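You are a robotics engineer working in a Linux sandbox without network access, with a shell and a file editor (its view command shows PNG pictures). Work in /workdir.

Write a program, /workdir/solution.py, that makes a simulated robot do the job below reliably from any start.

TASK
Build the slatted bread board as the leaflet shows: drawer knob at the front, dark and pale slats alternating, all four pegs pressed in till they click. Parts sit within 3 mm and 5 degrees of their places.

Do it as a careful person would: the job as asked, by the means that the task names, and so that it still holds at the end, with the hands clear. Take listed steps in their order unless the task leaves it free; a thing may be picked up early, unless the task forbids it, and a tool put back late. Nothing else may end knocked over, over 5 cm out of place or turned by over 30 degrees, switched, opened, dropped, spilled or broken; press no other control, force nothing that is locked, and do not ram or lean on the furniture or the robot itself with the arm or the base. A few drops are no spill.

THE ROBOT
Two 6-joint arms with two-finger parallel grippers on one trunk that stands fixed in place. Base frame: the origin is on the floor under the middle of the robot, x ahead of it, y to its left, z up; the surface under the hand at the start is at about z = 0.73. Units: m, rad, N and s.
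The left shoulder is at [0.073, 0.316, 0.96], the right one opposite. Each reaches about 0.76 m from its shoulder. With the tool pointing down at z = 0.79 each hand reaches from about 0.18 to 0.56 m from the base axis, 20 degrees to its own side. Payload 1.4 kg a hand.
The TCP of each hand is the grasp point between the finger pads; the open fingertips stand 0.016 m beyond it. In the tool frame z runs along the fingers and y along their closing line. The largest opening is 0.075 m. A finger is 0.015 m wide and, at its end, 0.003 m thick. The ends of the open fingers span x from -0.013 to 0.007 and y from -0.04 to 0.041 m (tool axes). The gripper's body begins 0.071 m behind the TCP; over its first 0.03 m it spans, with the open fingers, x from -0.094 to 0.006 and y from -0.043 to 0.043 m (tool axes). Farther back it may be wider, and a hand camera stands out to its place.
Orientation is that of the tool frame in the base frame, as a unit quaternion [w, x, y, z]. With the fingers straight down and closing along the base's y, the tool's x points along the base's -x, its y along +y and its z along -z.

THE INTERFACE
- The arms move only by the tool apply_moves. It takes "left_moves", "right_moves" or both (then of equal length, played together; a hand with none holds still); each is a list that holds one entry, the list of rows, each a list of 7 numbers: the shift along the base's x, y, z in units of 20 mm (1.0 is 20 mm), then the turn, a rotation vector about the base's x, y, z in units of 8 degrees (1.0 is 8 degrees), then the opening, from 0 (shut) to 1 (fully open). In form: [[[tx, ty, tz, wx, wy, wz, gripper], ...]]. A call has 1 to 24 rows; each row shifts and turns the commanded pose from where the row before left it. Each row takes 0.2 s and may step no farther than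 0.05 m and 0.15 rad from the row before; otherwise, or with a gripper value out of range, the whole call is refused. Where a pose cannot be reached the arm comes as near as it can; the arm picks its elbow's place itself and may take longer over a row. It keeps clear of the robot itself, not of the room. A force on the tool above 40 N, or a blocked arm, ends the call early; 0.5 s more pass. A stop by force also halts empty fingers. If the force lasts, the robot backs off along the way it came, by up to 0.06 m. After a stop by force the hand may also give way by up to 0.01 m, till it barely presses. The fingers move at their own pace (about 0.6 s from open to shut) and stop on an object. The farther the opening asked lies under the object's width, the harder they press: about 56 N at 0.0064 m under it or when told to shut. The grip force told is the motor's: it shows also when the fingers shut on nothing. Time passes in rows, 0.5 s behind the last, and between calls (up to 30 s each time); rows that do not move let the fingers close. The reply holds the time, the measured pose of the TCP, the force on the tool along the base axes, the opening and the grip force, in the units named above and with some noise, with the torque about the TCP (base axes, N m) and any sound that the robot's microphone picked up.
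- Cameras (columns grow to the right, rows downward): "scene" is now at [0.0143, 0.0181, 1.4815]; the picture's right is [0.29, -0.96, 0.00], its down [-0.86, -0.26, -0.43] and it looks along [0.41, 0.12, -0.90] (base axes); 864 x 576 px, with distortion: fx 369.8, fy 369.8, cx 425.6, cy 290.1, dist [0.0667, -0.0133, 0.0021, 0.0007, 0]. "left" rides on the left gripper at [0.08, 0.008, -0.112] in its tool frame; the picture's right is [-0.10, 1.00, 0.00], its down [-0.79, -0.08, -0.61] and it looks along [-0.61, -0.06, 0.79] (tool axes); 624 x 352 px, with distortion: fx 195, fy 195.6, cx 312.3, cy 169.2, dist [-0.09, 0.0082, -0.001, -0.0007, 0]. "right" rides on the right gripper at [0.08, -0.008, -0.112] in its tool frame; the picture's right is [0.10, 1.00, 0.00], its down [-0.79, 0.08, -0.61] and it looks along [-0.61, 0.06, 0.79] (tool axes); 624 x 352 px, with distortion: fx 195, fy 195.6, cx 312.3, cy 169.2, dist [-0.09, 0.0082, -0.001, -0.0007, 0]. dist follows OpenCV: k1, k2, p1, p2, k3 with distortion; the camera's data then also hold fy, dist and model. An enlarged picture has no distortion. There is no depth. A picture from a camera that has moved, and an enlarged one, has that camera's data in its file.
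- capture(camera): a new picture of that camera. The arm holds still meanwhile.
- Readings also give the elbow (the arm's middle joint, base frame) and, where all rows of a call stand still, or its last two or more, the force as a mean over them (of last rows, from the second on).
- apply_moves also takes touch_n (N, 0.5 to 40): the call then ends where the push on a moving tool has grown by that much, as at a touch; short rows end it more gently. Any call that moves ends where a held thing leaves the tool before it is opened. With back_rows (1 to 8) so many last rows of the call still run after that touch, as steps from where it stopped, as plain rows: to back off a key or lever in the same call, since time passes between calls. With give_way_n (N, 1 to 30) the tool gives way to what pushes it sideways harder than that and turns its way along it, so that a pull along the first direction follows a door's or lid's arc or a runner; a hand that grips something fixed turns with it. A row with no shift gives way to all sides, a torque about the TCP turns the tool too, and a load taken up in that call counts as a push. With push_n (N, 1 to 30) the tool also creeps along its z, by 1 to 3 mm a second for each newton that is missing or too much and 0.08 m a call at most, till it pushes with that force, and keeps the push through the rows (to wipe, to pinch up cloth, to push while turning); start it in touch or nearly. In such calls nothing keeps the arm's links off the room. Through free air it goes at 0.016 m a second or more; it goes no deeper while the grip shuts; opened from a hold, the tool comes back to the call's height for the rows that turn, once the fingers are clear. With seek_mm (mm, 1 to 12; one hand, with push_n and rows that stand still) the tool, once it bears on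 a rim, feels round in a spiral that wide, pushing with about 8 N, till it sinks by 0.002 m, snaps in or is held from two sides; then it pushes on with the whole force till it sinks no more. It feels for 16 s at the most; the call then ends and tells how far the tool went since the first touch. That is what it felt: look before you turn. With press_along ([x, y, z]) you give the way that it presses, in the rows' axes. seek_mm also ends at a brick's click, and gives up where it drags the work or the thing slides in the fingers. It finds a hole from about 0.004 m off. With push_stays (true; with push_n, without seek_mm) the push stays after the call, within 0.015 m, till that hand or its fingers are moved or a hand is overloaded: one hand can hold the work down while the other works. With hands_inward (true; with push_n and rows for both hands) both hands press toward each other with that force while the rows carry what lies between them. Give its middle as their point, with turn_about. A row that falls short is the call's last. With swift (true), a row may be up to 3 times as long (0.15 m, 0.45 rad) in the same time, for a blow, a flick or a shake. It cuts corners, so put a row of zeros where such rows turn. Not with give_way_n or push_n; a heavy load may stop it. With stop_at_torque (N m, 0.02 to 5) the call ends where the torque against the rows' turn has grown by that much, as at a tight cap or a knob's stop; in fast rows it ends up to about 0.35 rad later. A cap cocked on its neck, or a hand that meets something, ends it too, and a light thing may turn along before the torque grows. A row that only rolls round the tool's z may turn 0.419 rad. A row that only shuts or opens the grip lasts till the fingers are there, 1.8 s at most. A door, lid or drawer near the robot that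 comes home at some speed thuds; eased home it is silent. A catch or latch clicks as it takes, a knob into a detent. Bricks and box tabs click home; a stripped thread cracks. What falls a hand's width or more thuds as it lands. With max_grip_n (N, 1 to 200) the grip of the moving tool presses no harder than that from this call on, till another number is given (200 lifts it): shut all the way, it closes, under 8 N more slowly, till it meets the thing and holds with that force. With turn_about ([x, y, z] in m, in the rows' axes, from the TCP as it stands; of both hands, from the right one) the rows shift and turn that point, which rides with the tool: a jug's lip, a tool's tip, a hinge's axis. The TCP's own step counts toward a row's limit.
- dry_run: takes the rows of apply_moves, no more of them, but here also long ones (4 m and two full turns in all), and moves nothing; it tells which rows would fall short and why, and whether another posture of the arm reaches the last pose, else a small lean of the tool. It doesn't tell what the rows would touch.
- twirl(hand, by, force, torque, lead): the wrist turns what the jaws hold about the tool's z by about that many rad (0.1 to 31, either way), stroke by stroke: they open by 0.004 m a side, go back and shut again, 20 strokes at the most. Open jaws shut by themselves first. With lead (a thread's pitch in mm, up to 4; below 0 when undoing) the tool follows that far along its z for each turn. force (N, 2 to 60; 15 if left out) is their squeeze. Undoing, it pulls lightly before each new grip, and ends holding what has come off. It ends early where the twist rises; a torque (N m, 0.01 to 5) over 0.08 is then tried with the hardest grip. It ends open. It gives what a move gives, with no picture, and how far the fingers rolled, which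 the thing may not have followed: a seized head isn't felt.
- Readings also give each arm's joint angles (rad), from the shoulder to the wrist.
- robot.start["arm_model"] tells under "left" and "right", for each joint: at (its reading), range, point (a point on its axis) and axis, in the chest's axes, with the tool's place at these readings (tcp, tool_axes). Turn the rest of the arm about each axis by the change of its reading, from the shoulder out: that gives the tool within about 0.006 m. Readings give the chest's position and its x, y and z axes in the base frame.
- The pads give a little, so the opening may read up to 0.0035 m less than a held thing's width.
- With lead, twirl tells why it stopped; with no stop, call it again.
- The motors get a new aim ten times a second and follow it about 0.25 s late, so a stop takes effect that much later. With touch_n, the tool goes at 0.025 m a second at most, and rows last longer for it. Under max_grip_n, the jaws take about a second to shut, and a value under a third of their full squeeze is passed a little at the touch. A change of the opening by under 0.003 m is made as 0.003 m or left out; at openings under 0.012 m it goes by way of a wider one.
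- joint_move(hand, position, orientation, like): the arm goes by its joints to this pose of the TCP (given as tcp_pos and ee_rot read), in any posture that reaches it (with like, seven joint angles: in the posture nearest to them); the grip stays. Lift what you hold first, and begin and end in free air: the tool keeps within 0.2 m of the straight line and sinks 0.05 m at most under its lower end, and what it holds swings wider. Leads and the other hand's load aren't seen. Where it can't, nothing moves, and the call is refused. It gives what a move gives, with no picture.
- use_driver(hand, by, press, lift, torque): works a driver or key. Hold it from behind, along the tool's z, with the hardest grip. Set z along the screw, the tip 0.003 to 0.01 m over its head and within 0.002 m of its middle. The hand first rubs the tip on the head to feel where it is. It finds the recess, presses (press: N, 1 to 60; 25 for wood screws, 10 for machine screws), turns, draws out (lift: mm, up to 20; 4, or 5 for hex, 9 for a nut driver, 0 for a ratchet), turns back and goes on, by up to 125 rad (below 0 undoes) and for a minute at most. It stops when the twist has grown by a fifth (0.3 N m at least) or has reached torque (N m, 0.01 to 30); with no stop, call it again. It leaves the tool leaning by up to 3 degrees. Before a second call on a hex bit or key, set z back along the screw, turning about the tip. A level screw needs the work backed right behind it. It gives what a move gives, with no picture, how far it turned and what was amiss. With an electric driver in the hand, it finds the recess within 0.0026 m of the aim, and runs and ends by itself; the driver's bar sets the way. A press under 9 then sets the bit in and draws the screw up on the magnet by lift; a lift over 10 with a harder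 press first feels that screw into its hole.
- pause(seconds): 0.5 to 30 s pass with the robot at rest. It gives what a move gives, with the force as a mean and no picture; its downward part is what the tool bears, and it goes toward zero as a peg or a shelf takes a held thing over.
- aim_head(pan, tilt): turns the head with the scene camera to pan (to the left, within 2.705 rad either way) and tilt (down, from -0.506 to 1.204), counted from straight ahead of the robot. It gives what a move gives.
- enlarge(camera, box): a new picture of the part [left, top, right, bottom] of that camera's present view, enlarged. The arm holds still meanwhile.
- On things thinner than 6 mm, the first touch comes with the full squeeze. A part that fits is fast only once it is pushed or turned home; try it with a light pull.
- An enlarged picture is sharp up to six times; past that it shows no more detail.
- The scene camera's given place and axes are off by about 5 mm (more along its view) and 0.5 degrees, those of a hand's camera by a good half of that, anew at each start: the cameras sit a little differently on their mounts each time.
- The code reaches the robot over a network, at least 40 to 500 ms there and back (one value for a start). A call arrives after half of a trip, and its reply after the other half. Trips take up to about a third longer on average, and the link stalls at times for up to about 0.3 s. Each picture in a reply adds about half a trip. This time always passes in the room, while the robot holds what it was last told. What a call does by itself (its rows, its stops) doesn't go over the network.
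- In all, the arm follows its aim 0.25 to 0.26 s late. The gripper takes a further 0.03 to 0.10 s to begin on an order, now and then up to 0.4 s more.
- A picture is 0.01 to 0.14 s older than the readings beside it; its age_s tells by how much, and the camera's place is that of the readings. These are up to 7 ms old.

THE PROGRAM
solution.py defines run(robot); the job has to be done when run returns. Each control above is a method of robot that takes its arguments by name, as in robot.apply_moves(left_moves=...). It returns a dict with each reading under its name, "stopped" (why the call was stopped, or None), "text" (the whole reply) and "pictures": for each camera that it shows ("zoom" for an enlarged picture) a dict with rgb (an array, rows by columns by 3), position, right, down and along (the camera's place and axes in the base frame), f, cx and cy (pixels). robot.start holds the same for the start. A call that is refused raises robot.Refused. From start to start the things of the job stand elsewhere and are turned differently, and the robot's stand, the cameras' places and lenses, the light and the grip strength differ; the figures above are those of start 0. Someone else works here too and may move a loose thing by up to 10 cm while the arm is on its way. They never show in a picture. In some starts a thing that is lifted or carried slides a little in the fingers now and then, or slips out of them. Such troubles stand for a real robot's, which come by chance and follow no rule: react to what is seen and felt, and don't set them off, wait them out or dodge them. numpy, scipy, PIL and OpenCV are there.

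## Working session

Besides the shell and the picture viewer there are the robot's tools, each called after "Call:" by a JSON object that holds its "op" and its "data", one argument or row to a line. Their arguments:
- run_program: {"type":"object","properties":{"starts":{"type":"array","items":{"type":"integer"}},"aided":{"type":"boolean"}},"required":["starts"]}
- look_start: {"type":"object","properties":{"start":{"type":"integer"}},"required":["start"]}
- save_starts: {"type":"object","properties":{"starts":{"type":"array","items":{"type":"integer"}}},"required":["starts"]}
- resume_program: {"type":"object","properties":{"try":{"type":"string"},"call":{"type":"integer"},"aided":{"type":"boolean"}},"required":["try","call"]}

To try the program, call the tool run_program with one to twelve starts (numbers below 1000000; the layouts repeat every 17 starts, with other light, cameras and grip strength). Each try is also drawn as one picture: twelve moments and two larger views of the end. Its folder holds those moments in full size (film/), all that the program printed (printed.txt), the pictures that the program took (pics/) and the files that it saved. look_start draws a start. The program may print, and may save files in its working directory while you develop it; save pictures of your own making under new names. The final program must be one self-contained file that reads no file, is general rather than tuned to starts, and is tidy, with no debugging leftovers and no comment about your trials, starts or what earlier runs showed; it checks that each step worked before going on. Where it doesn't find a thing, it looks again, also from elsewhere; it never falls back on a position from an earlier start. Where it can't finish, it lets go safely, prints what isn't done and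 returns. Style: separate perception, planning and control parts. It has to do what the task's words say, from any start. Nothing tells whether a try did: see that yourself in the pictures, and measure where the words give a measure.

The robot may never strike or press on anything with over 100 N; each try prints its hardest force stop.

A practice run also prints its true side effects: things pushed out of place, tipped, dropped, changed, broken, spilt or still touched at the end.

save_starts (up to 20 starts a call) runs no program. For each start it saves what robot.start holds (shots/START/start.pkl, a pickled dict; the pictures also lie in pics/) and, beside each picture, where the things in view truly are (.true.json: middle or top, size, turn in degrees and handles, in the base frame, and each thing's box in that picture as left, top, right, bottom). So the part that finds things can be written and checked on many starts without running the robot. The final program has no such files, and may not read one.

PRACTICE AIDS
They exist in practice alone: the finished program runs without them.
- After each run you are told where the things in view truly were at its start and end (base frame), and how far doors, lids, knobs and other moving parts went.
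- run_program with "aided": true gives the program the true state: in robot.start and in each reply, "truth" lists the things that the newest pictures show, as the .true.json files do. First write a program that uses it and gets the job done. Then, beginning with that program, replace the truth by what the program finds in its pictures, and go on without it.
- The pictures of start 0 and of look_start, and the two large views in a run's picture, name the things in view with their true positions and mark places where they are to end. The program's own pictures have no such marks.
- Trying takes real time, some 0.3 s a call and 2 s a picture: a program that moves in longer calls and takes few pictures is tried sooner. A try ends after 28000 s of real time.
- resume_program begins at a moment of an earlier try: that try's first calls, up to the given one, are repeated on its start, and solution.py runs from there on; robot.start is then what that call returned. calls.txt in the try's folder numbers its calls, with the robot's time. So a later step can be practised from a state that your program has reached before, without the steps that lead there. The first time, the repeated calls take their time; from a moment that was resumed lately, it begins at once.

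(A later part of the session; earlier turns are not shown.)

Call:
{"op": "run_program", "data": {
  "starts": [34,35,36,37,38,39,41,43,44,45,47,50],
  "aided": true
}}

```text
start 34: the program ran to its end; ended at 342 s after 229 calls; force stops 2, the hardest at 42 N; side effects: none; picture: runs/012_start34/film.png
truly, at the start (base frame, m): bread board base middle [0.461, 0.192, 0.741], turned -89.0 degrees; notched rail middle [0.347, -0.002, 0.755], turned -92.0 degrees; notched rail middle [0.345, -0.068, 0.755], turned -92.0 degrees; back rail middle [0.548, 0.52, 0.755], turned -90.0 degrees; crumb drawer middle [0.34, -0.2, 0.755], turned -92.0 degrees; dark slat middle [0.258, 0.52, 0.752], turned -90.0 degrees; pale slat middle [0.422, 0.52, 0.752], turned -90.0 degrees; dark slat middle [0.299, 0.52, 0.752], turned -90.0 degrees; pale slat middle [0.34, 0.52, 0.752], turned -90.0 degrees; dark slat middle [0.381, 0.52, 0.752], turned -90.0 degrees; pale slat middle [0.504, 0.52, 0.752], turned -90.0 degrees; dark slat middle [0.463, 0.52, 0.752], turned -90.0 degrees; keeper strip middle [0.489, -0.134, 0.75], turned -2.0 degrees; keeper strip middle [0.539, -0.136, 0.75], turned -2.0 degrees; locking peg middle [0.28, 0.36, 0.769], turned -90.0 degrees; locking peg middle [0.35, 0.36, 0.769], turned -90.0 degrees
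truly, at the end (base frame, m): bread board base middle [0.418, 0.167, 0.741], turned -91.0 degrees; notched rail middle [0.419, 0.255, 0.761], turned -91.0 degrees; notched rail middle [0.415, 0.079, 0.761], turned 89.0 degrees; back rail middle [0.548, 0.52, 0.755], turned -90.0 degrees; crumb drawer middle [0.34, -0.2, 0.755], turned -92.0 degrees; dark slat middle [0.258, 0.52, 0.752], turned -90.0 degrees; pale slat middle [0.422, 0.52, 0.752], turned -90.0 degrees; dark slat middle [0.299, 0.52, 0.752], turned -90.0 degrees; pale slat middle [0.34, 0.52, 0.752], turned -90.0 degrees; dark slat middle [0.381, 0.52, 0.752], turned -90.0 degrees; pale slat middle [0.504, 0.52, 0.752], turned -90.0 degrees; dark slat middle [0.463, 0.52, 0.752], turned -90.0 degrees; keeper strip middle [0.489, -0.134, 0.75], turned -2.0 degrees; keeper strip middle [0.539, -0.136, 0.75], turned -2.0 degrees; locking peg middle [0.28, 0.36, 0.769], turned -90.0 degrees; locking peg middle [0.35, 0.36, 0.769], turned -90.0 degrees
Stopped, because a part isn't in its place. Not done: right rail, left rail, back rail, drawer, dark slat 7, dark slat 5, dark slat 3, dark slat 1, pale slat 6, pale slat 4, pale slat 2, right keeper, left keeper, back right peg, back left peg, front right peg, front left peg, pressing the back right peg, pressing the back left peg, pressing the front right peg, pressing the front left peg.
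done 0 clicked 0 real 1246

start 35: the program ran to its end; ended at 1066 s after 774 calls; force stops 2, the hardest at 58 N; side effects: none; picture: runs/012_start35/film.png
truly, at the start (base frame, m): bread board base middle [0.452, 0.078, 0.741], turned -86.0 degrees; notched rail middle [0.262, 0.076, 0.747], turned 162.0 degrees; notched rail middle [0.361, -0.154, 0.755], turned -92.0 degrees; back rail middle [0.548, 0.42, 0.755], turned -90.0 degrees; crumb drawer middle [0.357, -0.286, 0.755], turned -92.0 degrees; dark slat middle [0.258, 0.42, 0.752], turned -90.0 degrees; pale slat middle [0.422, 0.42, 0.752], turned -90.0 degrees; dark slat middle [0.299, 0.42, 0.752], turned -90.0 degrees; pale slat middle [0.34, 0.42, 0.752], turned -90.0 degrees; dark slat middle [0.381, 0.42, 0.752], turned -90.0 degrees; pale slat middle [0.504, 0.42, 0.752], turned -90.0 degrees; dark slat middle [0.463, 0.42, 0.752], turned -90.0 degrees; keeper strip middle [0.506, -0.22, 0.75], turned -2.0 degrees; keeper strip middle [0.556, -0.221, 0.75], turned -2.0 degrees; locking peg middle [0.28, 0.26, 0.769], turned -90.0 degrees; locking peg middle [0.35, 0.26, 0.769], turned -90.0 degrees
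truly, at the end (base frame, m): bread board base middle [0.415, 0.074, 0.741], turned -89.0 degrees; notched rail middle [0.416, -0.014, 0.761], turned 91.0 degrees; notched rail middle [0.414, 0.162, 0.761], turned -89.0 degrees; back rail middle [0.517, 0.075, 0.761], turned 91.0 degrees; crumb drawer middle [0.397, 0.073, 0.761], turned -89.0 degrees; dark slat middle [0.492, 0.076, 0.772], turned 91.0 degrees; pale slat middle [0.467, 0.075, 0.772], turned -89.0 degrees; dark slat middle [0.441, 0.074, 0.772], turned 91.0 degrees; pale slat middle [0.363, 0.074, 0.772], turned 91.0 degrees; dark slat middle [0.389, 0.073, 0.772], turned 91.0 degrees; pale slat middle [0.415, 0.074, 0.772], turned -90.0 degrees; dark slat middle [0.337, 0.073, 0.772], turned -90.0 degrees; keeper strip middle [0.416, -0.014, 0.782], turned 91.0 degrees; keeper strip middle [0.414, 0.162, 0.782], turned -90.0 degrees; locking peg middle [0.514, -0.013, 0.793], turned -39.0 degrees; locking peg middle [0.512, 0.162, 0.792], turned -90.0 degrees
Stopped, because something holds the left hand back. Not done: front left peg, pressing the back right peg, pressing the back left peg, pressing the front right peg, pressing the front left peg.
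done 16 clicked 0 real 4212

start 36: the program ran to its end; ended at 1136 s after 704 calls; force stops 0; side effects: none; picture: runs/012_start36/film.png
truly, at the start (base frame, m): bread board base middle [0.447, 0.026, 0.741], turned -90.0 degrees; notched rail middle [0.348, -0.138, 0.755], turned -90.0 degrees; notched rail middle [0.332, -0.212, 0.755], turned -90.0 degrees; back rail middle [0.548, 0.37, 0.755], turned -90.0 degrees; crumb drawer middle [0.332, -0.344, 0.755], turned -90.0 degrees; dark slat middle [0.258, 0.37, 0.752], turned -90.0 degrees; pale slat middle [0.422, 0.37, 0.752], turned -90.0 degrees; dark slat middle [0.299, 0.37, 0.752], turned -90.0 degrees; pale slat middle [0.34, 0.37, 0.752], turned -90.0 degrees; dark slat middle [0.381, 0.37, 0.752], turned -90.0 degrees; pale slat middle [0.504, 0.37, 0.752], turned -90.0 degrees; dark slat middle [0.463, 0.37, 0.752], turned -90.0 degrees; keeper strip middle [0.478, -0.274, 0.75], turned 0.0 degrees; keeper strip middle [0.528, -0.273, 0.75], turned 0.0 degrees; locking peg middle [0.262, 0.207, 0.744], turned -62.0 degrees; locking peg middle [0.35, 0.21, 0.769], turned -90.0 degrees
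truly, at the end (base frame, m): bread board base middle [0.41, 0.02, 0.741], turned -89.0 degrees; notched rail middle [0.41, -0.068, 0.761], turned 90.0 degrees; notched rail middle [0.409, 0.108, 0.761], turned -90.0 degrees; back rail middle [0.512, 0.02, 0.761], turned 91.0 degrees; crumb drawer middle [0.39, 0.021, 0.761], turned -89.0 degrees; dark slat middle [0.436, 0.021, 0.772], turned 91.0 degrees; pale slat middle [0.41, 0.019, 0.772], turned -90.0 degrees; dark slat middle [0.488, 0.021, 0.772], turned 90.0 degrees; pale slat middle [0.462, 0.021, 0.772], turned -90.0 degrees; dark slat middle [0.383, 0.02, 0.772], turned -90.0 degrees; pale slat middle [0.357, 0.02, 0.772], turned -89.0 degrees; dark slat middle [0.332, 0.02, 0.772], turned -89.0 degrees; keeper strip middle [0.41, -0.068, 0.782], turned -89.0 degrees; keeper strip middle [0.409, 0.108, 0.782], turned -90.0 degrees; locking peg middle [0.313, -0.069, 0.768], turned 53.0 degrees; locking peg middle [0.509, -0.067, 0.768], turned -179.0 degrees
done 17 clicked 4 real 4697

start 37: the program ran to its end; ended at 758 s after 609 calls; force stops 0; side effects: none; picture: runs/012_start37/film.png
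truly, at the start (base frame, m): bread board base middle [0.499, 0.033, 0.741], turned -92.0 degrees; notched rail middle [0.322, 0.014, 0.747], turned -164.0 degrees; notched rail middle [0.397, -0.228, 0.755], turned 91.0 degrees; back rail middle [0.598, 0.37, 0.755], turned -90.0 degrees; crumb drawer middle [0.402, -0.349, 0.755], turned -91.0 degrees; dark slat middle [0.308, 0.37, 0.752], turned -90.0 degrees; pale slat middle [0.472, 0.37, 0.752], turned -90.0 degrees; dark slat middle [0.349, 0.37, 0.752], turned -90.0 degrees; pale slat middle [0.39, 0.37, 0.752], turned -90.0 degrees; dark slat middle [0.431, 0.37, 0.752], turned -90.0 degrees; pale slat middle [0.554, 0.37, 0.752], turned -90.0 degrees; dark slat middle [0.513, 0.37, 0.752], turned -90.0 degrees; keeper strip middle [0.55, -0.281, 0.75], turned -1.0 degrees; keeper strip middle [0.6, -0.282, 0.75], turned -1.0 degrees; locking peg middle [0.33, 0.21, 0.769], turned -90.0 degrees; locking peg middle [0.4, 0.21, 0.769], turned -90.0 degrees
truly, at the end (base frame, m): bread board base middle [0.391, 0.023, 0.741], turned -89.0 degrees; notched rail middle [0.392, -0.065, 0.761], turned 91.0 degrees; notched rail middle [0.389, 0.112, 0.761], turned -89.0 degrees; back rail middle [0.493, 0.024, 0.761], turned 91.0 degrees; crumb drawer middle [0.371, 0.024, 0.761], turned -89.0 degrees; dark slat middle [0.468, 0.025, 0.772], turned 91.0 degrees; pale slat middle [0.39, 0.023, 0.772], turned -89.0 degrees; dark slat middle [0.416, 0.024, 0.772], turned -89.0 degrees; pale slat middle [0.442, 0.024, 0.772], turned -89.0 degrees; dark slat middle [0.364, 0.024, 0.772], turned -89.0 degrees; pale slat middle [0.338, 0.022, 0.772], turned -89.0 degrees; dark slat middle [0.312, 0.023, 0.772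], turned -89.0 degrees; keeper strip middle [0.392, -0.064, 0.782], turned 91.0 degrees; keeper strip middle [0.4, 0.16, 0.779], turned -119.0 degrees; locking peg middle [0.489, -0.063, 0.795], turned -180.0 degrees; locking peg middle [0.485, 0.113, 0.793], turned -89.0 degrees
Stopped, because the holder isn't where it was. Not done: back right peg, back left peg, front right peg, front left peg, pressing the back right peg, pressing the back left peg, pressing the front right peg, pressing the front left peg.
done 16 clicked 0 real 3305

start 38: the program ran to its end; ended at 1105 s after 862 calls; force stops 0; side effects: none; picture: runs/012_start38/film.png
truly, at the start (base frame, m): bread board base middle [0.502, 0.183, 0.741], turned -89.0 degrees; notched rail middle [0.289, 0.087, 0.753], turned 3.0 degrees; notched rail middle [0.401, -0.052, 0.755], turned -91.0 degrees; back rail middle [0.598, 0.52, 0.755], turned -90.0 degrees; crumb drawer middle [0.377, -0.19, 0.755], turned -70.0 degrees; dark slat middle [0.308, 0.52, 0.752], turned -90.0 degrees; pale slat middle [0.478, 0.568, 0.751], turned -95.0 degrees; dark slat middle [0.349, 0.52, 0.752], turned -90.0 degrees; pale slat middle [0.39, 0.52, 0.752], turned -90.0 degrees; dark slat middle [0.431, 0.52, 0.752], turned -90.0 degrees; pale slat middle [0.554, 0.52, 0.752], turned -90.0 degrees; dark slat middle [0.513, 0.52, 0.752], turned -90.0 degrees; keeper strip middle [0.546, -0.117, 0.75], turned -1.0 degrees; keeper strip middle [0.596, -0.118, 0.75], turned -1.0 degrees; locking peg middle [0.33, 0.36, 0.769], turned -90.0 degrees; locking peg middle [0.4, 0.36, 0.769], turned -90.0 degrees
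truly, at the end (base frame, m): bread board base middle [0.393, 0.176, 0.741], turned -90.0 degrees; notched rail middle [0.393, 0.088, 0.761], turned 90.0 degrees; notched rail middle [0.393, 0.265, 0.761], turned -90.0 degrees; back rail middle [0.496, 0.177, 0.761], turned 90.0 degrees; crumb drawer middle [0.375, 0.176, 0.761], turned -90.0 degrees; dark slat middle [0.367, 0.177, 0.772], turned 90.0 degrees; pale slat middle [0.393, 0.176, 0.772], turned 90.0 degrees; dark slat middle [0.471, 0.177, 0.772], turned 90.0 degrees; pale slat middle [0.445, 0.177, 0.772], turned -90.0 degrees; dark slat middle [0.419, 0.176, 0.772], turned -90.0 degrees; pale slat middle [0.342, 0.177, 0.772], turned -90.0 degrees; dark slat middle [0.315, 0.177, 0.772], turned 90.0 degrees; keeper strip middle [0.393, 0.088, 0.782], turned -90.0 degrees; keeper strip middle [0.393, 0.264, 0.782], turned 90.0 degrees; locking peg middle [0.492, 0.089, 0.768], turned -60.0 degrees; locking peg middle [0.491, 0.265, 0.768], turned -90.0 degrees
done 17 clicked 4 real 4549

start 39: the program ran to its end; ended at 1028 s after 689 calls; force stops 0; side effects: none; picture: runs/012_start39/film.png
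truly, at the start (base frame, m): bread board base middle [0.482, 0.036, 0.741], turned -89.0 degrees; notched rail middle [0.383, -0.166, 0.755], turned -86.0 degrees; notched rail middle [0.388, -0.231, 0.755], turned -86.0 degrees; back rail middle [0.598, 0.37, 0.755], turned -90.0 degrees; crumb drawer middle [0.386, -0.355, 0.755], turned 91.0 degrees; dark slat middle [0.308, 0.37, 0.752], turned -90.0 degrees; pale slat middle [0.472, 0.37, 0.752], turned -90.0 degrees; dark slat middle [0.349, 0.37, 0.752], turned -90.0 degrees; pale slat middle [0.39, 0.37, 0.752], turned -90.0 degrees; dark slat middle [0.431, 0.37, 0.752], turned -90.0 degrees; pale slat middle [0.554, 0.37, 0.752], turned -90.0 degrees; dark slat middle [0.513, 0.37, 0.752], turned -90.0 degrees; keeper strip middle [0.538, -0.282, 0.75], turned 4.0 degrees; keeper strip middle [0.588, -0.278, 0.75], turned 4.0 degrees; locking peg middle [0.33, 0.21, 0.769], turned -90.0 degrees; locking peg middle [0.4, 0.21, 0.769], turned -90.0 degrees
truly, at the end (base frame, m): bread board base middle [0.399, 0.017, 0.741], turned -86.0 degrees; notched rail middle [0.405, -0.07, 0.761], turned 94.0 degrees; notched rail middle [0.393, 0.105, 0.761], turned -86.0 degrees; back rail middle [0.501, 0.024, 0.761], turned 94.0 degrees; crumb drawer middle [0.381, 0.018, 0.761], turned -86.0 degrees; dark slat middle [0.476, 0.023, 0.772], turned 94.0 degrees; pale slat middle [0.399, 0.017, 0.772], turned -86.0 degrees; dark slat middle [0.425, 0.02, 0.772], turned -86.0 degrees; pale slat middle [0.451, 0.022, 0.772], turned -86.0 degrees; dark slat middle [0.373, 0.016, 0.772], turned -86.0 degrees; pale slat middle [0.347, 0.015, 0.772], turned -86.0 degrees; dark slat middle [0.321, 0.013, 0.772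], turned -86.0 degrees; keeper strip middle [0.405, -0.071, 0.782], turned -86.0 degrees; keeper strip middle [0.393, 0.105, 0.782], turned 94.0 degrees; locking peg middle [0.503, -0.064, 0.791], turned 180.0 degrees; locking peg middle [0.491, 0.112, 0.768], turned -116.0 degrees
Stopped, because a peg didn't click. Not done: pressing the back right peg.
done 17 clicked 3 real 4372

start 41: the program ran to its end; ended at 1056 s after 679 calls; force stops 0; side effects: none; picture: runs/012_start41/film.png
truly, at the start (base frame, m): bread board base middle [0.503, 0.141, 0.741], turned -90.0 degrees; notched rail middle [0.398, -0.052, 0.755], turned -90.0 degrees; notched rail middle [0.398, -0.118, 0.755], turned -90.0 degrees; back rail middle [0.606, 0.483, 0.755], turned -90.0 degrees; crumb drawer middle [0.398, -0.25, 0.755], turned -90.0 degrees; dark slat middle [0.316, 0.483, 0.752], turned -90.0 degrees; pale slat middle [0.48, 0.483, 0.752], turned -90.0 degrees; dark slat middle [0.357, 0.483, 0.752], turned -90.0 degrees; pale slat middle [0.398, 0.483, 0.752], turned -90.0 degrees; dark slat middle [0.439, 0.483, 0.752], turned -90.0 degrees; pale slat middle [0.562, 0.483, 0.752], turned -90.0 degrees; dark slat middle [0.521, 0.483, 0.752], turned -90.0 degrees; keeper strip middle [0.544, -0.18, 0.75], turned 0.0 degrees; keeper strip middle [0.594, -0.18, 0.75], turned 0.0 degrees; locking peg middle [0.338, 0.323, 0.769], turned -90.0 degrees; locking peg middle [0.422, 0.314, 0.744], turned 49.0 degrees
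truly, at the end (base frame, m): bread board base middle [0.401, 0.126, 0.741], turned -88.0 degrees; notched rail middle [0.404, 0.038, 0.761], turned 92.0 degrees; notched rail middle [0.398, 0.215, 0.761], turned -88.0 degrees; back rail middle [0.503, 0.13, 0.761], turned 92.0 degrees; crumb drawer middle [0.381, 0.127, 0.761], turned -88.0 degrees; dark slat middle [0.479, 0.129, 0.772], turned 92.0 degrees; pale slat middle [0.401, 0.127, 0.772], turned 92.0 degrees; dark slat middle [0.427, 0.128, 0.772], turned 92.0 degrees; pale slat middle [0.453, 0.128, 0.772], turned 92.0 degrees; dark slat middle [0.374, 0.126, 0.772], turned 92.0 degrees; pale slat middle [0.349, 0.125, 0.772], turned -88.0 degrees; dark slat middle [0.323, 0.124, 0.772], turned 92.0 degrees; keeper strip middle [0.404, 0.039, 0.782], turned -88.0 degrees; keeper strip middle [0.398, 0.214, 0.782], turned 92.0 degrees; locking peg middle [0.502, 0.042, 0.768], turned -68.0 degrees; locking peg middle [0.306, 0.035, 0.768], turned 63.0 degrees
done 17 clicked 4 real 4168

start 43: the program ran to its end; ended at 841 s after 625 calls; force stops 0; side effects: none; picture: runs/012_start43/film.png
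truly, at the start (base frame, m): bread board base middle [0.446, 0.089, 0.741], turned -92.0 degrees; notched rail middle [0.258, 0.076, 0.747], turned 179.0 degrees; notched rail middle [0.352, -0.168, 0.755], turned -90.0 degrees; back rail middle [0.548, 0.42, 0.755], turned -90.0 degrees; crumb drawer middle [0.352, -0.3, 0.755], turned -90.0 degrees; dark slat middle [0.258, 0.42, 0.752], turned -90.0 degrees; pale slat middle [0.422, 0.42, 0.752], turned -90.0 degrees; dark slat middle [0.299, 0.42, 0.752], turned -90.0 degrees; pale slat middle [0.34, 0.42, 0.752], turned -90.0 degrees; dark slat middle [0.381, 0.42, 0.752], turned -90.0 degrees; pale slat middle [0.504, 0.42, 0.752], turned -90.0 degrees; dark slat middle [0.463, 0.42, 0.752], turned -90.0 degrees; keeper strip middle [0.498, -0.23, 0.75], turned 0.0 degrees; keeper strip middle [0.548, -0.23, 0.75], turned 0.0 degrees; locking peg middle [0.28, 0.26, 0.769], turned -90.0 degrees; locking peg middle [0.35, 0.26, 0.769], turned -90.0 degrees
truly, at the end (base frame, m): bread board base middle [0.398, 0.067, 0.741], turned -90.0 degrees; notched rail middle [0.398, -0.021, 0.761], turned 90.0 degrees; notched rail middle [0.398, 0.156, 0.761], turned -90.0 degrees; back rail middle [0.5, 0.068, 0.761], turned 90.0 degrees; crumb drawer middle [0.378, 0.067, 0.761], turned -89.0 degrees; dark slat middle [0.476, 0.067, 0.772], turned 90.0 degrees; pale slat middle [0.398, 0.068, 0.772], turned -90.0 degrees; dark slat middle [0.424, 0.067, 0.772], turned 90.0 degrees; pale slat middle [0.45, 0.067, 0.772], turned 90.0 degrees; dark slat middle [0.372, 0.067, 0.772], turned 90.0 degrees; pale slat middle [0.346, 0.068, 0.772], turned -90.0 degrees; dark slat middle [0.32, 0.068, 0.772], turned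 -90.0 degrees; keeper strip middle [0.398, -0.02, 0.782], turned -90.0 degrees; keeper strip middle [0.428, 0.181, 0.778], turned -16.0 degrees; locking peg middle [0.495, -0.021, 0.8], turned -39.0 degrees; locking peg middle [0.455, 0.279, 0.767], turned -47.0 degrees
Stopped, because the left camera doesn't show what it should. Not done: back left peg, front right peg, front left peg, pressing the back right peg, pressing the back left peg, pressing the front right peg, pressing the front left peg.
done 14 clicked 0 real 3545

start 44: the program ran to its end; ended at 1123 s after 808 calls; force stops 0; side effects: none; picture: runs/012_start44/film.png
truly, at the start (base frame, m): bread board base middle [0.489, 0.031, 0.741], turned -92.0 degrees; notched rail middle [0.378, -0.142, 0.755], turned -90.0 degrees; notched rail middle [0.377, -0.208, 0.755], turned -90.0 degrees; back rail middle [0.598, 0.37, 0.755], turned -90.0 degrees; crumb drawer middle [0.377, -0.34, 0.755], turned -90.0 degrees; dark slat middle [0.308, 0.37, 0.752], turned -90.0 degrees; pale slat middle [0.472, 0.37, 0.752], turned -90.0 degrees; dark slat middle [0.349, 0.37, 0.752], turned -90.0 degrees; pale slat middle [0.39, 0.37, 0.752], turned -90.0 degrees; dark slat middle [0.431, 0.37, 0.752], turned -90.0 degrees; pale slat middle [0.554, 0.37, 0.752], turned -90.0 degrees; dark slat middle [0.513, 0.37, 0.752], turned -90.0 degrees; keeper strip middle [0.523, -0.27, 0.75], turned 0.0 degrees; keeper strip middle [0.573, -0.27, 0.75], turned 0.0 degrees; locking peg middle [0.352, 0.191, 0.744], turned -83.0 degrees; locking peg middle [0.397, 0.195, 0.744], turned -10.0 degrees
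truly, at the end (base frame, m): bread board base middle [0.403, 0.024, 0.741], turned -89.0 degrees; notched rail middle [0.402, 0.113, 0.761], turned -89.0 degrees; notched rail middle [0.404, -0.064, 0.761], turned 91.0 degrees; back rail middle [0.505, 0.026, 0.761], turned 91.0 degrees; crumb drawer middle [0.385, 0.023, 0.761], turned -89.0 degrees; dark slat middle [0.481, 0.026, 0.772], turned 91.0 degrees; pale slat middle [0.403, 0.025, 0.772], turned -89.0 degrees; dark slat middle [0.429, 0.025, 0.772], turned -89.0 degrees; pale slat middle [0.455, 0.026, 0.772], turned -89.0 degrees; dark slat middle [0.377, 0.025, 0.772], turned -89.0 degrees; pale slat middle [0.351, 0.024, 0.772], turned -89.0 degrees; dark slat middle [0.325, 0.024, 0.772], turned -89.0 degrees; keeper strip middle [0.404, -0.063, 0.782], turned -89.0 degrees; keeper strip middle [0.402, 0.112, 0.782], turned -89.0 degrees; locking peg middle [0.5, 0.114, 0.768], turned -121.0 degrees; locking peg middle [0.306, -0.065, 0.768], turned 52.0 degrees
done 17 clicked 4 real 4754

start 45: the program ran to its end; ended at 804 s after 596 calls; force stops 0; side effects: none; picture: runs/012_start45/film.png
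truly, at the start (base frame, m): bread board base middle [0.453, -0.024, 0.741], turned -93.0 degrees; notched rail middle [0.323, -0.205, 0.755], turned -90.0 degrees; notched rail middle [0.323, -0.271, 0.755], turned -90.0 degrees; back rail middle [0.548, 0.32, 0.755], turned -90.0 degrees; crumb drawer middle [0.317, -0.397, 0.755], turned 92.0 degrees; dark slat middle [0.258, 0.32, 0.752], turned -90.0 degrees; pale slat middle [0.422, 0.32, 0.752], turned -90.0 degrees; dark slat middle [0.299, 0.32, 0.752], turned -90.0 degrees; pale slat middle [0.34, 0.32, 0.752], turned -90.0 degrees; dark slat middle [0.381, 0.32, 0.752], turned -90.0 degrees; pale slat middle [0.504, 0.32, 0.752], turned -90.0 degrees; dark slat middle [0.463, 0.32, 0.752], turned -90.0 degrees; keeper strip middle [0.47, -0.332, 0.75], turned 0.0 degrees; keeper strip middle [0.52, -0.332, 0.75], turned 0.0 degrees; locking peg middle [0.28, 0.16, 0.769], turned -90.0 degrees; locking peg middle [0.35, 0.16, 0.769], turned -90.0 degrees
truly, at the end (base frame, m): bread board base middle [0.404, -0.028, 0.741], turned -91.0 degrees; notched rail middle [0.406, 0.061, 0.761], turned -91.0 degrees; notched rail middle [0.402, -0.116, 0.761], turned 89.0 degrees; back rail middle [0.507, -0.029, 0.761], turned 89.0 degrees; crumb drawer middle [0.386, -0.026, 0.761], turned -92.0 degrees; dark slat middle [0.482, -0.029, 0.772], turned 89.0 degrees; pale slat middle [0.404, -0.027, 0.772], turned -91.0 degrees; dark slat middle [0.43, -0.027, 0.772], turned -91.0 degrees; pale slat middle [0.456, -0.029, 0.772], turned -91.0 degrees; dark slat middle [0.378, -0.028, 0.772], turned -91.0 degrees; pale slat middle [0.352, -0.026, 0.772], turned -91.0 degrees; dark slat middle [0.327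, -0.026, 0.772], turned -91.0 degrees; keeper strip middle [0.402, -0.116, 0.782], turned -91.0 degrees; keeper strip middle [0.406, 0.061, 0.782], turned 89.0 degrees; locking peg middle [0.504, 0.058, 0.768], turned -162.0 degrees; locking peg middle [0.501, -0.118, 0.768], turned -92.0 degrees
done 17 clicked 4 real 3394

start 47: the program ran to its end; ended at 609 s after 379 calls; force stops 0; side effects: none; picture: runs/012_start47/film.png
truly, at the start (base frame, m): bread board base middle [0.544, -0.02, 0.741], turned -82.0 degrees; notched rail middle [0.431, -0.205, 0.755], turned -86.0 degrees; notched rail middle [0.435, -0.271, 0.755], turned -86.0 degrees; back rail middle [0.649, 0.331, 0.755], turned -89.0 degrees; crumb drawer middle [0.444, -0.403, 0.755], turned -86.0 degrees; dark slat middle [0.359, 0.325, 0.752], turned -89.0 degrees; pale slat middle [0.523, 0.329, 0.752], turned -89.0 degrees; dark slat middle [0.4, 0.326, 0.752], turned -89.0 degrees; pale slat middle [0.441, 0.327, 0.752], turned -89.0 degrees; dark slat middle [0.482, 0.328, 0.752], turned -89.0 degrees; pale slat middle [0.605, 0.33, 0.752], turned -89.0 degrees; dark slat middle [0.564, 0.329, 0.752], turned -89.0 degrees; keeper strip middle [0.585, -0.323, 0.75], turned 4.0 degrees; keeper strip middle [0.635, -0.32, 0.75], turned 4.0 degrees; locking peg middle [0.385, 0.165, 0.769], turned -89.0 degrees; locking peg middle [0.455, 0.167, 0.769], turned -89.0 degrees
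truly, at the end (base frame, m): bread board base middle [0.408, -0.028, 0.741], turned -85.0 degrees; notched rail middle [0.415, -0.115, 0.761], turned 95.0 degrees; notched rail middle [0.4, 0.061, 0.761], turned -85.0 degrees; back rail middle [0.51, -0.019, 0.761], turned 95.0 degrees; crumb drawer middle [0.391, -0.028, 0.761], turned -85.0 degrees; dark slat middle [0.486, -0.02, 0.772], turned -85.0 degrees; pale slat middle [0.523, 0.329, 0.752], turned -89.0 degrees; dark slat middle [0.414, 0.218, 0.744], turned -15.0 degrees; pale slat middle [0.441, 0.327, 0.752], turned -89.0 degrees; dark slat middle [0.482, 0.328, 0.752], turned -89.0 degrees; pale slat middle [0.605, 0.33, 0.752], turned -89.0 degrees; dark slat middle [0.564, 0.329, 0.752], turned -89.0 degrees; keeper strip middle [0.585, -0.323, 0.75], turned 4.0 degrees; keeper strip middle [0.635, -0.32, 0.75], turned 4.0 degrees; locking peg middle [0.385, 0.165, 0.769], turned -89.0 degrees; locking peg middle [0.455, 0.167, 0.769], turned -89.0 degrees
Stopped, because a part isn't in its place. Not done: drawer, dark slat 5, dark slat 3, dark slat 1, pale slat 6, pale slat 4, pale slat 2, right keeper, left keeper, back right peg, back left peg, front right peg, front left peg, pressing the back right peg, pressing the back left peg, pressing the front right peg, pressing the front left peg.
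done 4 clicked 0 real 2130

start 50: the program ran to its end; ended at 1012 s after 700 calls; force stops 0; side effects: none; picture: runs/012_start50/film.png
truly, at the start (base frame, m): bread board base middle [0.433, 0.149, 0.741], turned -89.0 degrees; notched rail middle [0.33, -0.05, 0.755], turned -85.0 degrees; notched rail middle [0.336, -0.115, 0.755], turned -85.0 degrees; back rail middle [0.555, 0.481, 0.755], turned -91.0 degrees; crumb drawer middle [0.347, -0.247, 0.755], turned -85.0 degrees; dark slat middle [0.265, 0.485, 0.752], turned -91.0 degrees; pale slat middle [0.429, 0.483, 0.752], turned -91.0 degrees; dark slat middle [0.306, 0.485, 0.752], turned -91.0 degrees; pale slat middle [0.347, 0.484, 0.752], turned -91.0 degrees; dark slat middle [0.388, 0.484, 0.752], turned -91.0 degrees; pale slat middle [0.511, 0.482, 0.752], turned -91.0 degrees; dark slat middle [0.47, 0.482, 0.752], turned -91.0 degrees; keeper strip middle [0.486, -0.164, 0.75], turned 5.0 degrees; keeper strip middle [0.536, -0.16, 0.75], turned 5.0 degrees; locking peg middle [0.276, 0.345, 0.744], turned 7.0 degrees; locking peg middle [0.347, 0.303, 0.744], turned -2.0 degrees
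truly, at the end (base frame, m): bread board base middle [0.405, 0.127, 0.741], turned -88.0 degrees; notched rail middle [0.401, 0.216, 0.761], turned -88.0 degrees; notched rail middle [0.409, 0.039, 0.761], turned 92.0 degrees; back rail middle [0.508, 0.132, 0.761], turned 92.0 degrees; crumb drawer middle [0.386, 0.127, 0.761], turned -87.0 degrees; dark slat middle [0.483, 0.131, 0.772], turned 92.0 degrees; pale slat middle [0.405, 0.127, 0.772], turned 92.0 degrees; dark slat middle [0.431, 0.129, 0.772], turned 92.0 degrees; pale slat middle [0.457, 0.13, 0.772], turned 92.0 degrees; dark slat middle [0.379, 0.126, 0.772], turned 92.0 degrees; pale slat middle [0.353, 0.126, 0.772], turned 92.0 degrees; dark slat middle [0.327, 0.125, 0.772], turned 92.0 degrees; keeper strip middle [0.409, 0.039, 0.782], turned -88.0 degrees; keeper strip middle [0.402, 0.215, 0.782], turned 92.0 degrees; locking peg middle [0.507, 0.043, 0.768], turned -138.0 degrees; locking peg middle [0.5, 0.219, 0.768], turned -97.0 degrees
done 17 clicked 4 real 4387
```

View /workdir/runs/012_start38/film.png

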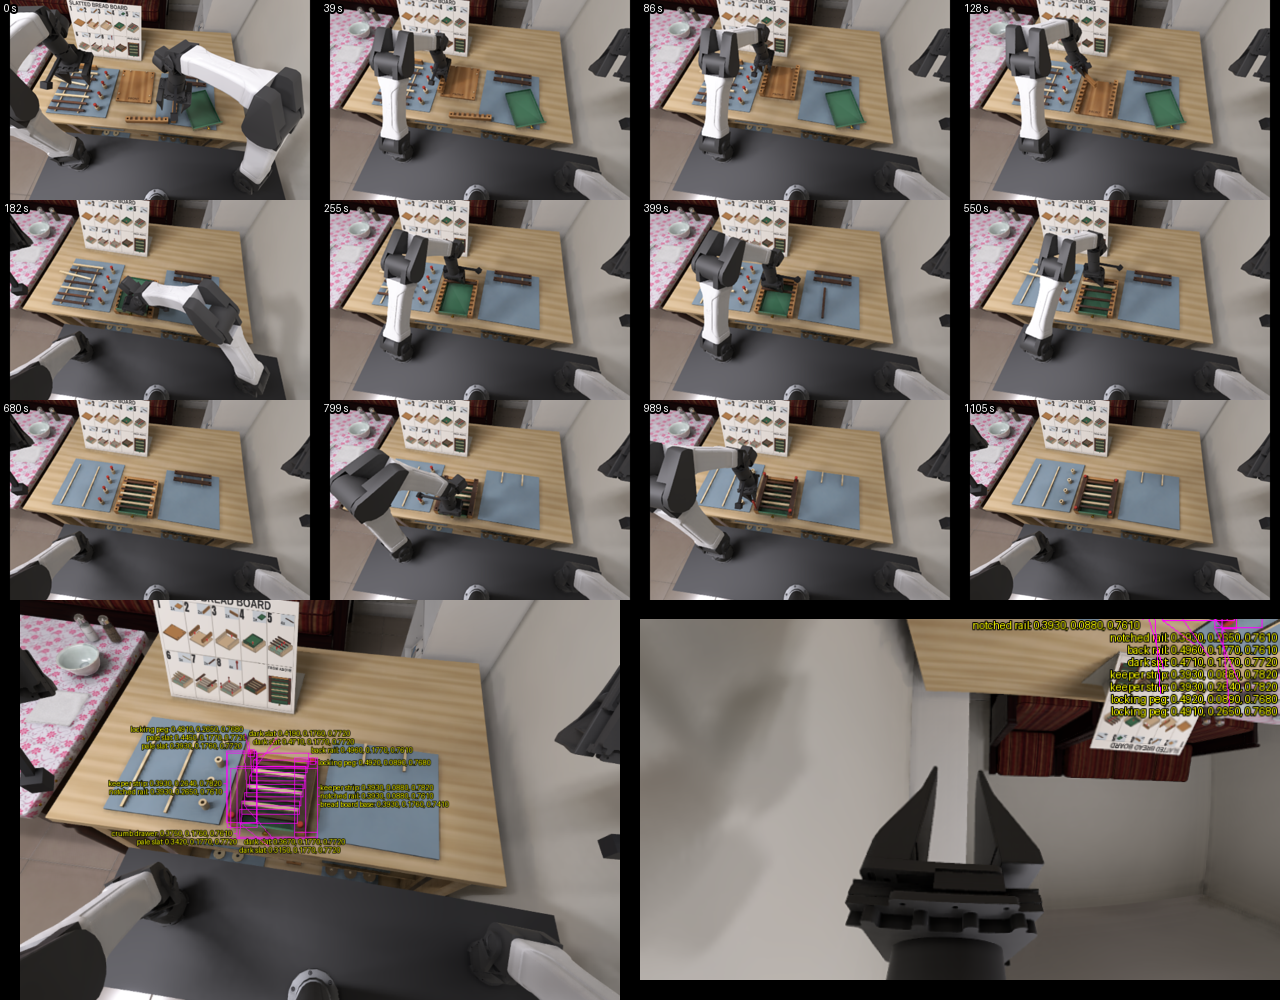

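```bash
cd /workdir/runs && for s in 34 35 36 37 38 39 41 43 44 45 47 50; do echo "== $s"; grep -E "SETBACK|STOP|REACH|SOUND (thud|cr)" 012_start$s/notes.txt | cut -c1-75 | sed 's/SETBACK //' | tr '\n' ';' | cut -c1-900; echo; done; cd ../dev; (for s in 34 35 37 43 47 39; do python3 snap.py 012_start$s; done > ../tmp/s1.txt 2>&1 &) ; (for s in 36 38 41 44 45 50; do python3 snap.py 012_start$s; done > ../tmp/s2.txt 2>&1 &)
```

```text
== 34
62 101 STOP stopped in row 12 (left hand): the held thing left the tool; th;62 101 the rail slipped out of the fingers;106 164 STOP stopped in row 2 (left hand): the force on the tool passed its;106 164 stopped in row 2 (left hand): the force on the tool passed ;108 167 REACH;129 197 STOP stopped in row 2 (left hand): the force on the tool passed its;129 197 stopped in row 2 (left hand): the force on the tool passed ;131 200 REACH;158 241 a part isn't in its place;229 342 a part isn't in its place;

== 35
82 113 the base doesn't slide;105 145 STOP stopped in row 2 (left hand): the force on the tool passed its;105 145 stopped in row 2 (left hand): the force on the tool passed ;351 492 something holds the left hand back;358 504 STOP stopped in row 5 (left hand): the force on the tool changed by;616 853 REACH;616 853 a pose was out of reach;660 906 a part isn't in its place;678 928 a part isn't in its place;709 971 a part isn't in its place;733 1002 something holds the left hand back;745 1019 STOP stopped in row 3 (left hand): the force on the tool passed it;745 1019 stopped in row 3 (left hand): the force on the tool passed;758 1038 something holds the left hand back;771 1059 something holds the left hand back;

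== 36
352 560 REACH;352 560 a pose was out of reach;354 562 REACH;512 814 REACH;512 814 a pose was out of reach;515 819 REACH;515 819 a pose was out of reach;523 840 REACH;523 840 a pose was out of reach;531 860 REACH;531 860 a pose was out of reach;

== 37
190 252 a part isn't in its place;572 721 something holds the left hand back;581 728 the holder isn't where it was;590 736 the holder isn't where it was;599 745 the holder isn't where it was;

== 38
155 201 a part isn't in its place;201 261 REACH;201 261 a pose was out of reach;203 263 REACH;239 317 the dark isn't where it was;261 349 a part isn't in its place;353 475 a part isn't in its place;467 629 a part isn't in its place;488 655 a part isn't in its place;508 680 a part isn't in its place;591 788 a part isn't in its place;613 817 a part isn't in its place;

== 39
271 415 a part isn't in its place;567 843 the right camera doesn't show what it should;645 961 a peg didn't click;654 974 the right camera doesn't show what it should;666 991 the right camera doesn't show what it should;689 1028 a peg didn't click;

== 41
34 60 the left camera doesn't show what it should;

== 43
94 130 STOP stopped in row 6 (left hand): the held thing left the tool; the;94 130 the back slipped out of the fingers;185 252 something holds the right hand back;192 263 STOP stopped in row 5 (right hand): the force on the tool changed b;524 716 something holds the left hand back;532 724 the left camera doesn't show what it should;554 756 a peg has been moved;589 800 the keeper isn't where it was;606 820 the left camera doesn't show what it should;613 827 the left camera doesn't show what it should;

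== 44
101 148 a part isn't in its place;158 220 a part isn't in its place;273 368 something holds the left hand back;275 371 REACH;278 377 something holds the left hand back;305 413 a part isn't in its place;383 516 the dark didn't go in;

== 45

== 47
193 318 a part isn't in its place;214 348 a part isn't in its place;314 507 the dark didn't go in;342 553 a part isn't in its place;361 581 a part isn't in its place;379 608 a part isn't in its place;

== 50
571 848 REACH;571 848 a pose was out of reach;573 850 REACH;
```

```bash
cd /workdir/runs && grep -vE " (second|held|felt) " 012_start34/notes.txt | cut -c1-130 | sed -n '14,125p'
```

```text
50 81 gate 2.50 [ 0.  -0.3  1.  -0.  -0.1  0.5  0.1 -0.2  0.9]
52 84 MOVE left rail left 0.00 0 False w 24.00 p 0.00
54 87 seen rail 0.97 0.97 [-0.9  0.2 -0.  -0.  -0.  -0.2]
56 89 seen rail 0.97 0.97 [-0.5  0.   0.  -0.  -0.  -0. ]
59 94 shut 23.70 [-1.4  0.2  0.5 -0.2 -0.1 -0.1]
62 101 SETBACK the rail slipped out of the fingers
69 107 board 0.78 [ 0.7  0.2  0.   0.   0.  -0.1]
69 107 check rail 0.93 [-0.1  0.1 -0. ]
69 107 gone rail [  0.2 510. ] 0 [451.6 275.5 788.7]
69 107 found rail [443.8 274.8 768.3] -88.77 [ 0.7 -0.7 57.3]
69 107 MOVE left rail left 0.64 0 False w 24.00 p 0.00
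71 115 seen rail 0.71 0.71 [ 1.6  4.5 -7.1  0.5 -5.6 -0.7]
73 118 seen rail 0.73 0.73 [-0.1  0.6 -0.5  0.2 -0.3 -0.1]
76 123 shut 23.70 [ 0.8  1.3 -0.7 -0.2  0.3  0.1]
80 127 seen base 0.88 0.88 [ 0.8 -0.  -0.  -0.   0.   0. ]
83 130 seen base 0.96 0.96 [-0.5  0.  -0.   0.  -0.   0.1]
87 134 aimed [ 0.6 -0.4 -0.6  0.6 -0.6  0.4]
89 136 gate 2.50 [ 0.6 -0.6  0.8  0.6 -0.4  0.8  0.6 -0.4  0.8]
93 143 board 0.76 [ 0.5  0.1  0.   0.   0.  -0.1]
93 143 check rail 0.72 [0.1 0.3 0.3]
93 143 DRAG left 0.00 [ 19.6 -60.2   0.   -0.   -0.   -1.9]
95 147 seen base 0.83 0.83 [-0.   0.4  0.  -0.  -0.  -0. ]
97 150 seen base 0.82 0.82 [-0.1 -0.1  0.  -0.   0.   0. ]
99 153 shut 23.70 [-0.6  0.  -0.1 -0.2  0.1  0.3]
100 154 slid [-20.5  58.   -2.2   1.7   0.4   1.8] [-0.4 -0.1 -3. ] [-0.2 -0.1  0.2]
101 156 slid [-20.3  56.8  -5.4   3.5   1.5   1.5] [-7.  -2.3 -3. ] [-0.6  1.7 -0.1]
102 158 slid [-18.9  51.8  -7.8   4.2   1.8   1.3] [-21.1  -6.9  -3. ] [-2.1  5.2 -0.4]
103 159 slid [-11.5  41.3  -8.8   4.3   1.5   0.8] [-39.6 -13.5  -3. ] [-3.8  9.4 -0.8]
104 161 slid [ -4.8  25.3 -10.9   3.1   0.6  -0.1] [-57.8 -16.5  -3. ] [-5.3 13.8 -1. ]
105 163 slid [  1.8  11.8 -11.1   2.3  -0.4  -0.4] [-71.5 -16.8  -3. ] [-5.7 16.9 -0.8]
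106 164 STOP stopped in row 2 (left hand): the force on the tool passed its limit at 41 N (the readings
106 164 SETBACK stopped in row 2 (left hand): the force on the tool passed its limit at 41 N (the readings are from after the stop
108 167 REACH
114 172 board 0.80 [-2.9 15.2  0.   0.  -0.   1. ]
114 172 check rail 0.94 [ 0.3 -0.3 -0.1]
114 172 check rail 0.78 [ 0.2  0.2 -0.2]
114 172 DRAG left 0.00 [  0.8 -27.1  -0.   -0.    0.   -0.6]
116 179 seen base 0.83 0.83 [ 0.1  0.   0.   0.   0.  -0. ]
118 181 seen base 0.82 0.81 [-0.1  0.5 -0.   0.   0.   0.1]
121 186 shut 23.70 [ 1.1 -0.5  1.3 -0.4  0.4  0. ]
122 187 slid [-0.2 25.6 -1.9  1.3 -0.1  0.3] [ 0.8  0.2 -3. ] [-0.4 -0.4  0.1]
123 189 slid [-0.5 24.7 -3.1  3.6 -0.1  0.3] [-5.9  0.7 -3. ] [-0.3  0.9  0.2]
124 190 slid [ 0.2 21.3 -4.9  4.1  0.2  0.3] [-19.    0.7  -3. ] [-0.1  4.4  0.1]
125 192 slid [ 0.1 17.1 -6.1  3.8  0.2  0.2] [-37.2   1.3  -3. ] [-0.2  8.6 -0.2]
126 193 slid [ 0.  15.3 -7.3  3.  -0.   0.2] [-51.5   1.7  -3. ] [-0.4 12.4 -0.4]
127 194 slid [ -0.   11.8 -10.9   2.4   0.1   0.2] [-64.5   1.8  -3. ] [-0.3 15.4 -0.7]
128 196 slid [ -0.2  10.7 -11.6   2.2  -0.1   0.2] [-74.5   1.9  -3. ] [-0.4 17.8 -0.9]
129 197 STOP stopped in row 2 (left hand): the force on the tool passed its limit at 42 N (the readings
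129 197 SETBACK stopped in row 2 (left hand): the force on the tool passed its limit at 42 N (the readings are from after the stop
131 200 REACH
137 206 board 0.79 [-0.  13.9  0.   0.  -0.   0.9]
137 206 check rail 0.94 [ 0.3 -0.4 -0.3]
137 206 check rail 0.75 [ 0.2 -0.2 -0.3]
137 206 DRAG left 0.05 [ -0.2 -24.6  -0.   -0.    0.   -1.1]
139 214 seen base 0.82 0.82 [ 0.3  0.1 -0.  -0.  -0.   0.1]
141 216 seen base 0.79 0.79 [-0.3  0.3 -0.  -0.  -0.   0.1]
145 222 shut 23.70 [ 0.6 -0.5  0.4 -0.3  0.2  0. ]
146 223 slid [ 1.  23.1 -2.4  1.4 -0.8  0.9] [ 0.5  0.1 -3. ] [-0.3 -0.2  0. ]
147 224 slid [ 1.3 22.1 -3.6  3.  -0.6  0.5] [-5.   0.9 -3. ] [0.4 1.2 0. ]
148 226 slid [ 2.6 15.  -3.4  3.   0.1 -0.4] [-16.8   2.2  -3. ] [ 1.1  4.2 -0. ]
149 227 slid [ 2.6 13.8 -4.2  2.9 -0.1 -0.5] [-29.1   5.3  -3. ] [1.  7.2 0.4]
150 228 slid [ 1.3 10.7 -5.9  2.3 -0.2 -0.5] [-40.1   8.3  -3. ] [ 1.2 10.1  1. ]
151 229 slid [ 2.1  9.2 -6.4  1.9 -0.4 -0.4] [-48.4   9.8  -3. ] [ 1.5 12.4  1.5]
152 230 slid [ 2.2  8.3 -7.2  1.6 -0.6 -0.5] [-55.8  11.9  -3. ] [ 1.9 14.2  1.9]
153 232 slid [ 1.8  7.  -8.5  1.2 -0.7 -0.4] [-62.2  14.   -3. ] [ 2.6 15.9  2.3]
158 241 board 0.49 [ 4.2 10.6 -0.   0.  -0.  -0.2]
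158 241 check rail 0.74 [4.1 0.1 0.6]
158 241 check rail 0.81 [-4.2 -0.1  0. ]
158 241 SETBACK a part isn't in its place
162 241 board 0.68 [-2.1  0.2  0.   0.   0.   0.4]
162 241 MOVE right rail left 0.00 0 False w 24.00 p 0.00
164 250 seen rail 0.77 0.78 [-0.4  0.2 -0.   0.   0.  -0. ]
166 252 seen rail 0.73 0.73 [-0.1 -0.2 -0.  -0.   0.  -0. ]
168 256 shut 23.70 [ 0.1  0.1 -0.6 -0.1  0.1  0.4]
172 260 seen base 0.91 0.93 [-0.8 -0.3  0.   0.   0.  -0.2]
176 264 seen base 0.79 0.79 [-0.5  0.   0.   0.  -0.   0.1]
180 268 aimed [ 0.7 -1.1  0.2  0.7 -0.5 -0.7]
182 270 gate 2.50 [-0.3 -1.6  7.9 -0.3 -1.1  7.9 -0.4 -1.6  7.9]
185 280 gate 2.50 [1.2 0.7 0.3 1.2 1.3 0.4 1.1 0.8 0.3]
187 284 MOVE left rail left 0.00 0 False w 24.00 p 0.00
189 286 seen rail 0.87 0.87 [ 0.4 -0.   0.   0.  -0.  -0.1]
191 289 seen rail 0.88 0.88 [-0.1 -0.   0.   0.  -0.  -0. ]
195 294 shut 23.70 [ 0.8  0.4  0.1 -0.  -0.   0.1]
199 298 seen base 0.84 0.83 [-1.2  0.8  0.   0.  -0.   0.4]
203 302 seen base 0.77 0.77 [-0.3  0.2  0.   0.  -0.  -0. ]
205 304 aimed [-0.  -0.6  0.4  0.   0.  -0.4]
207 306 gate 2.50 [-0.5 -0.9  1.  -0.5 -0.8  0.8 -0.6 -0.9  0.8]
211 313 board 0.82 [ 1.2 -0.7  0.   0.  -0.  -0.1]
211 313 check rail 0.91 [-0.  -0.1 -0.3]
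211 313 check rail 0.82 [-0.1 -0.1  0.2]
211 313 DRAG left 0.00 [ -2.3 -17.8  -0.   -0.    0.    0.1]
213 318 seen base 0.82 0.81 [ 0.   0.3 -0.   0.   0.   0. ]
215 320 seen base 0.81 0.81 [-0.3  0.1  0.   0.   0.   0.1]
217 324 shut 23.70 [ 0.1 -0.2 -1.3 -0.   0.   0.2]
218 325 slid [ 2.3 16.5 -2.3  1.4 -0.7 -0.2] [ 0.1 -0.  -3. ] [-0.  -0.   0.1]
219 326 slid [ 2.6 15.8 -3.5  2.9 -0.5 -0.4] [-6.1  1.1 -3. ] [0.7 1.4 0.3]
220 328 slid [ 2.5 15.  -4.1  3.3 -0.4 -0.4] [-19.2   3.8  -3. ] [1.2 4.3 0.7]
221 329 slid [ 1.2 11.8 -4.8  2.2 -0.  -0.2] [-31.4   6.4  -3. ] [1.6 7.6 1.1]
222 330 slid [ 1.7  9.4 -5.7  2.  -0.5 -0.4] [-41.3   7.9  -3. ] [1.7 9.8 1.4]
223 331 slid [ 1.3  8.8 -6.   1.5 -0.3 -0.3] [-48.8   9.5  -3. ] [ 2.2 11.8  1.7]
224 332 slid [ 1.9  7.9 -7.2  1.8 -0.7 -0.3] [-56.   10.9  -3. ] [ 2.5 13.3  2.1]
229 342 board 0.49 [ 4.6  8.4 -0.   0.  -0.  -0.2]
229 342 check rail 0.75 [4.2 0.1 0.3]
229 342 check rail 0.81 [-4.3 -0.3  0.5]
229 342 SETBACK a part isn't in its place
```

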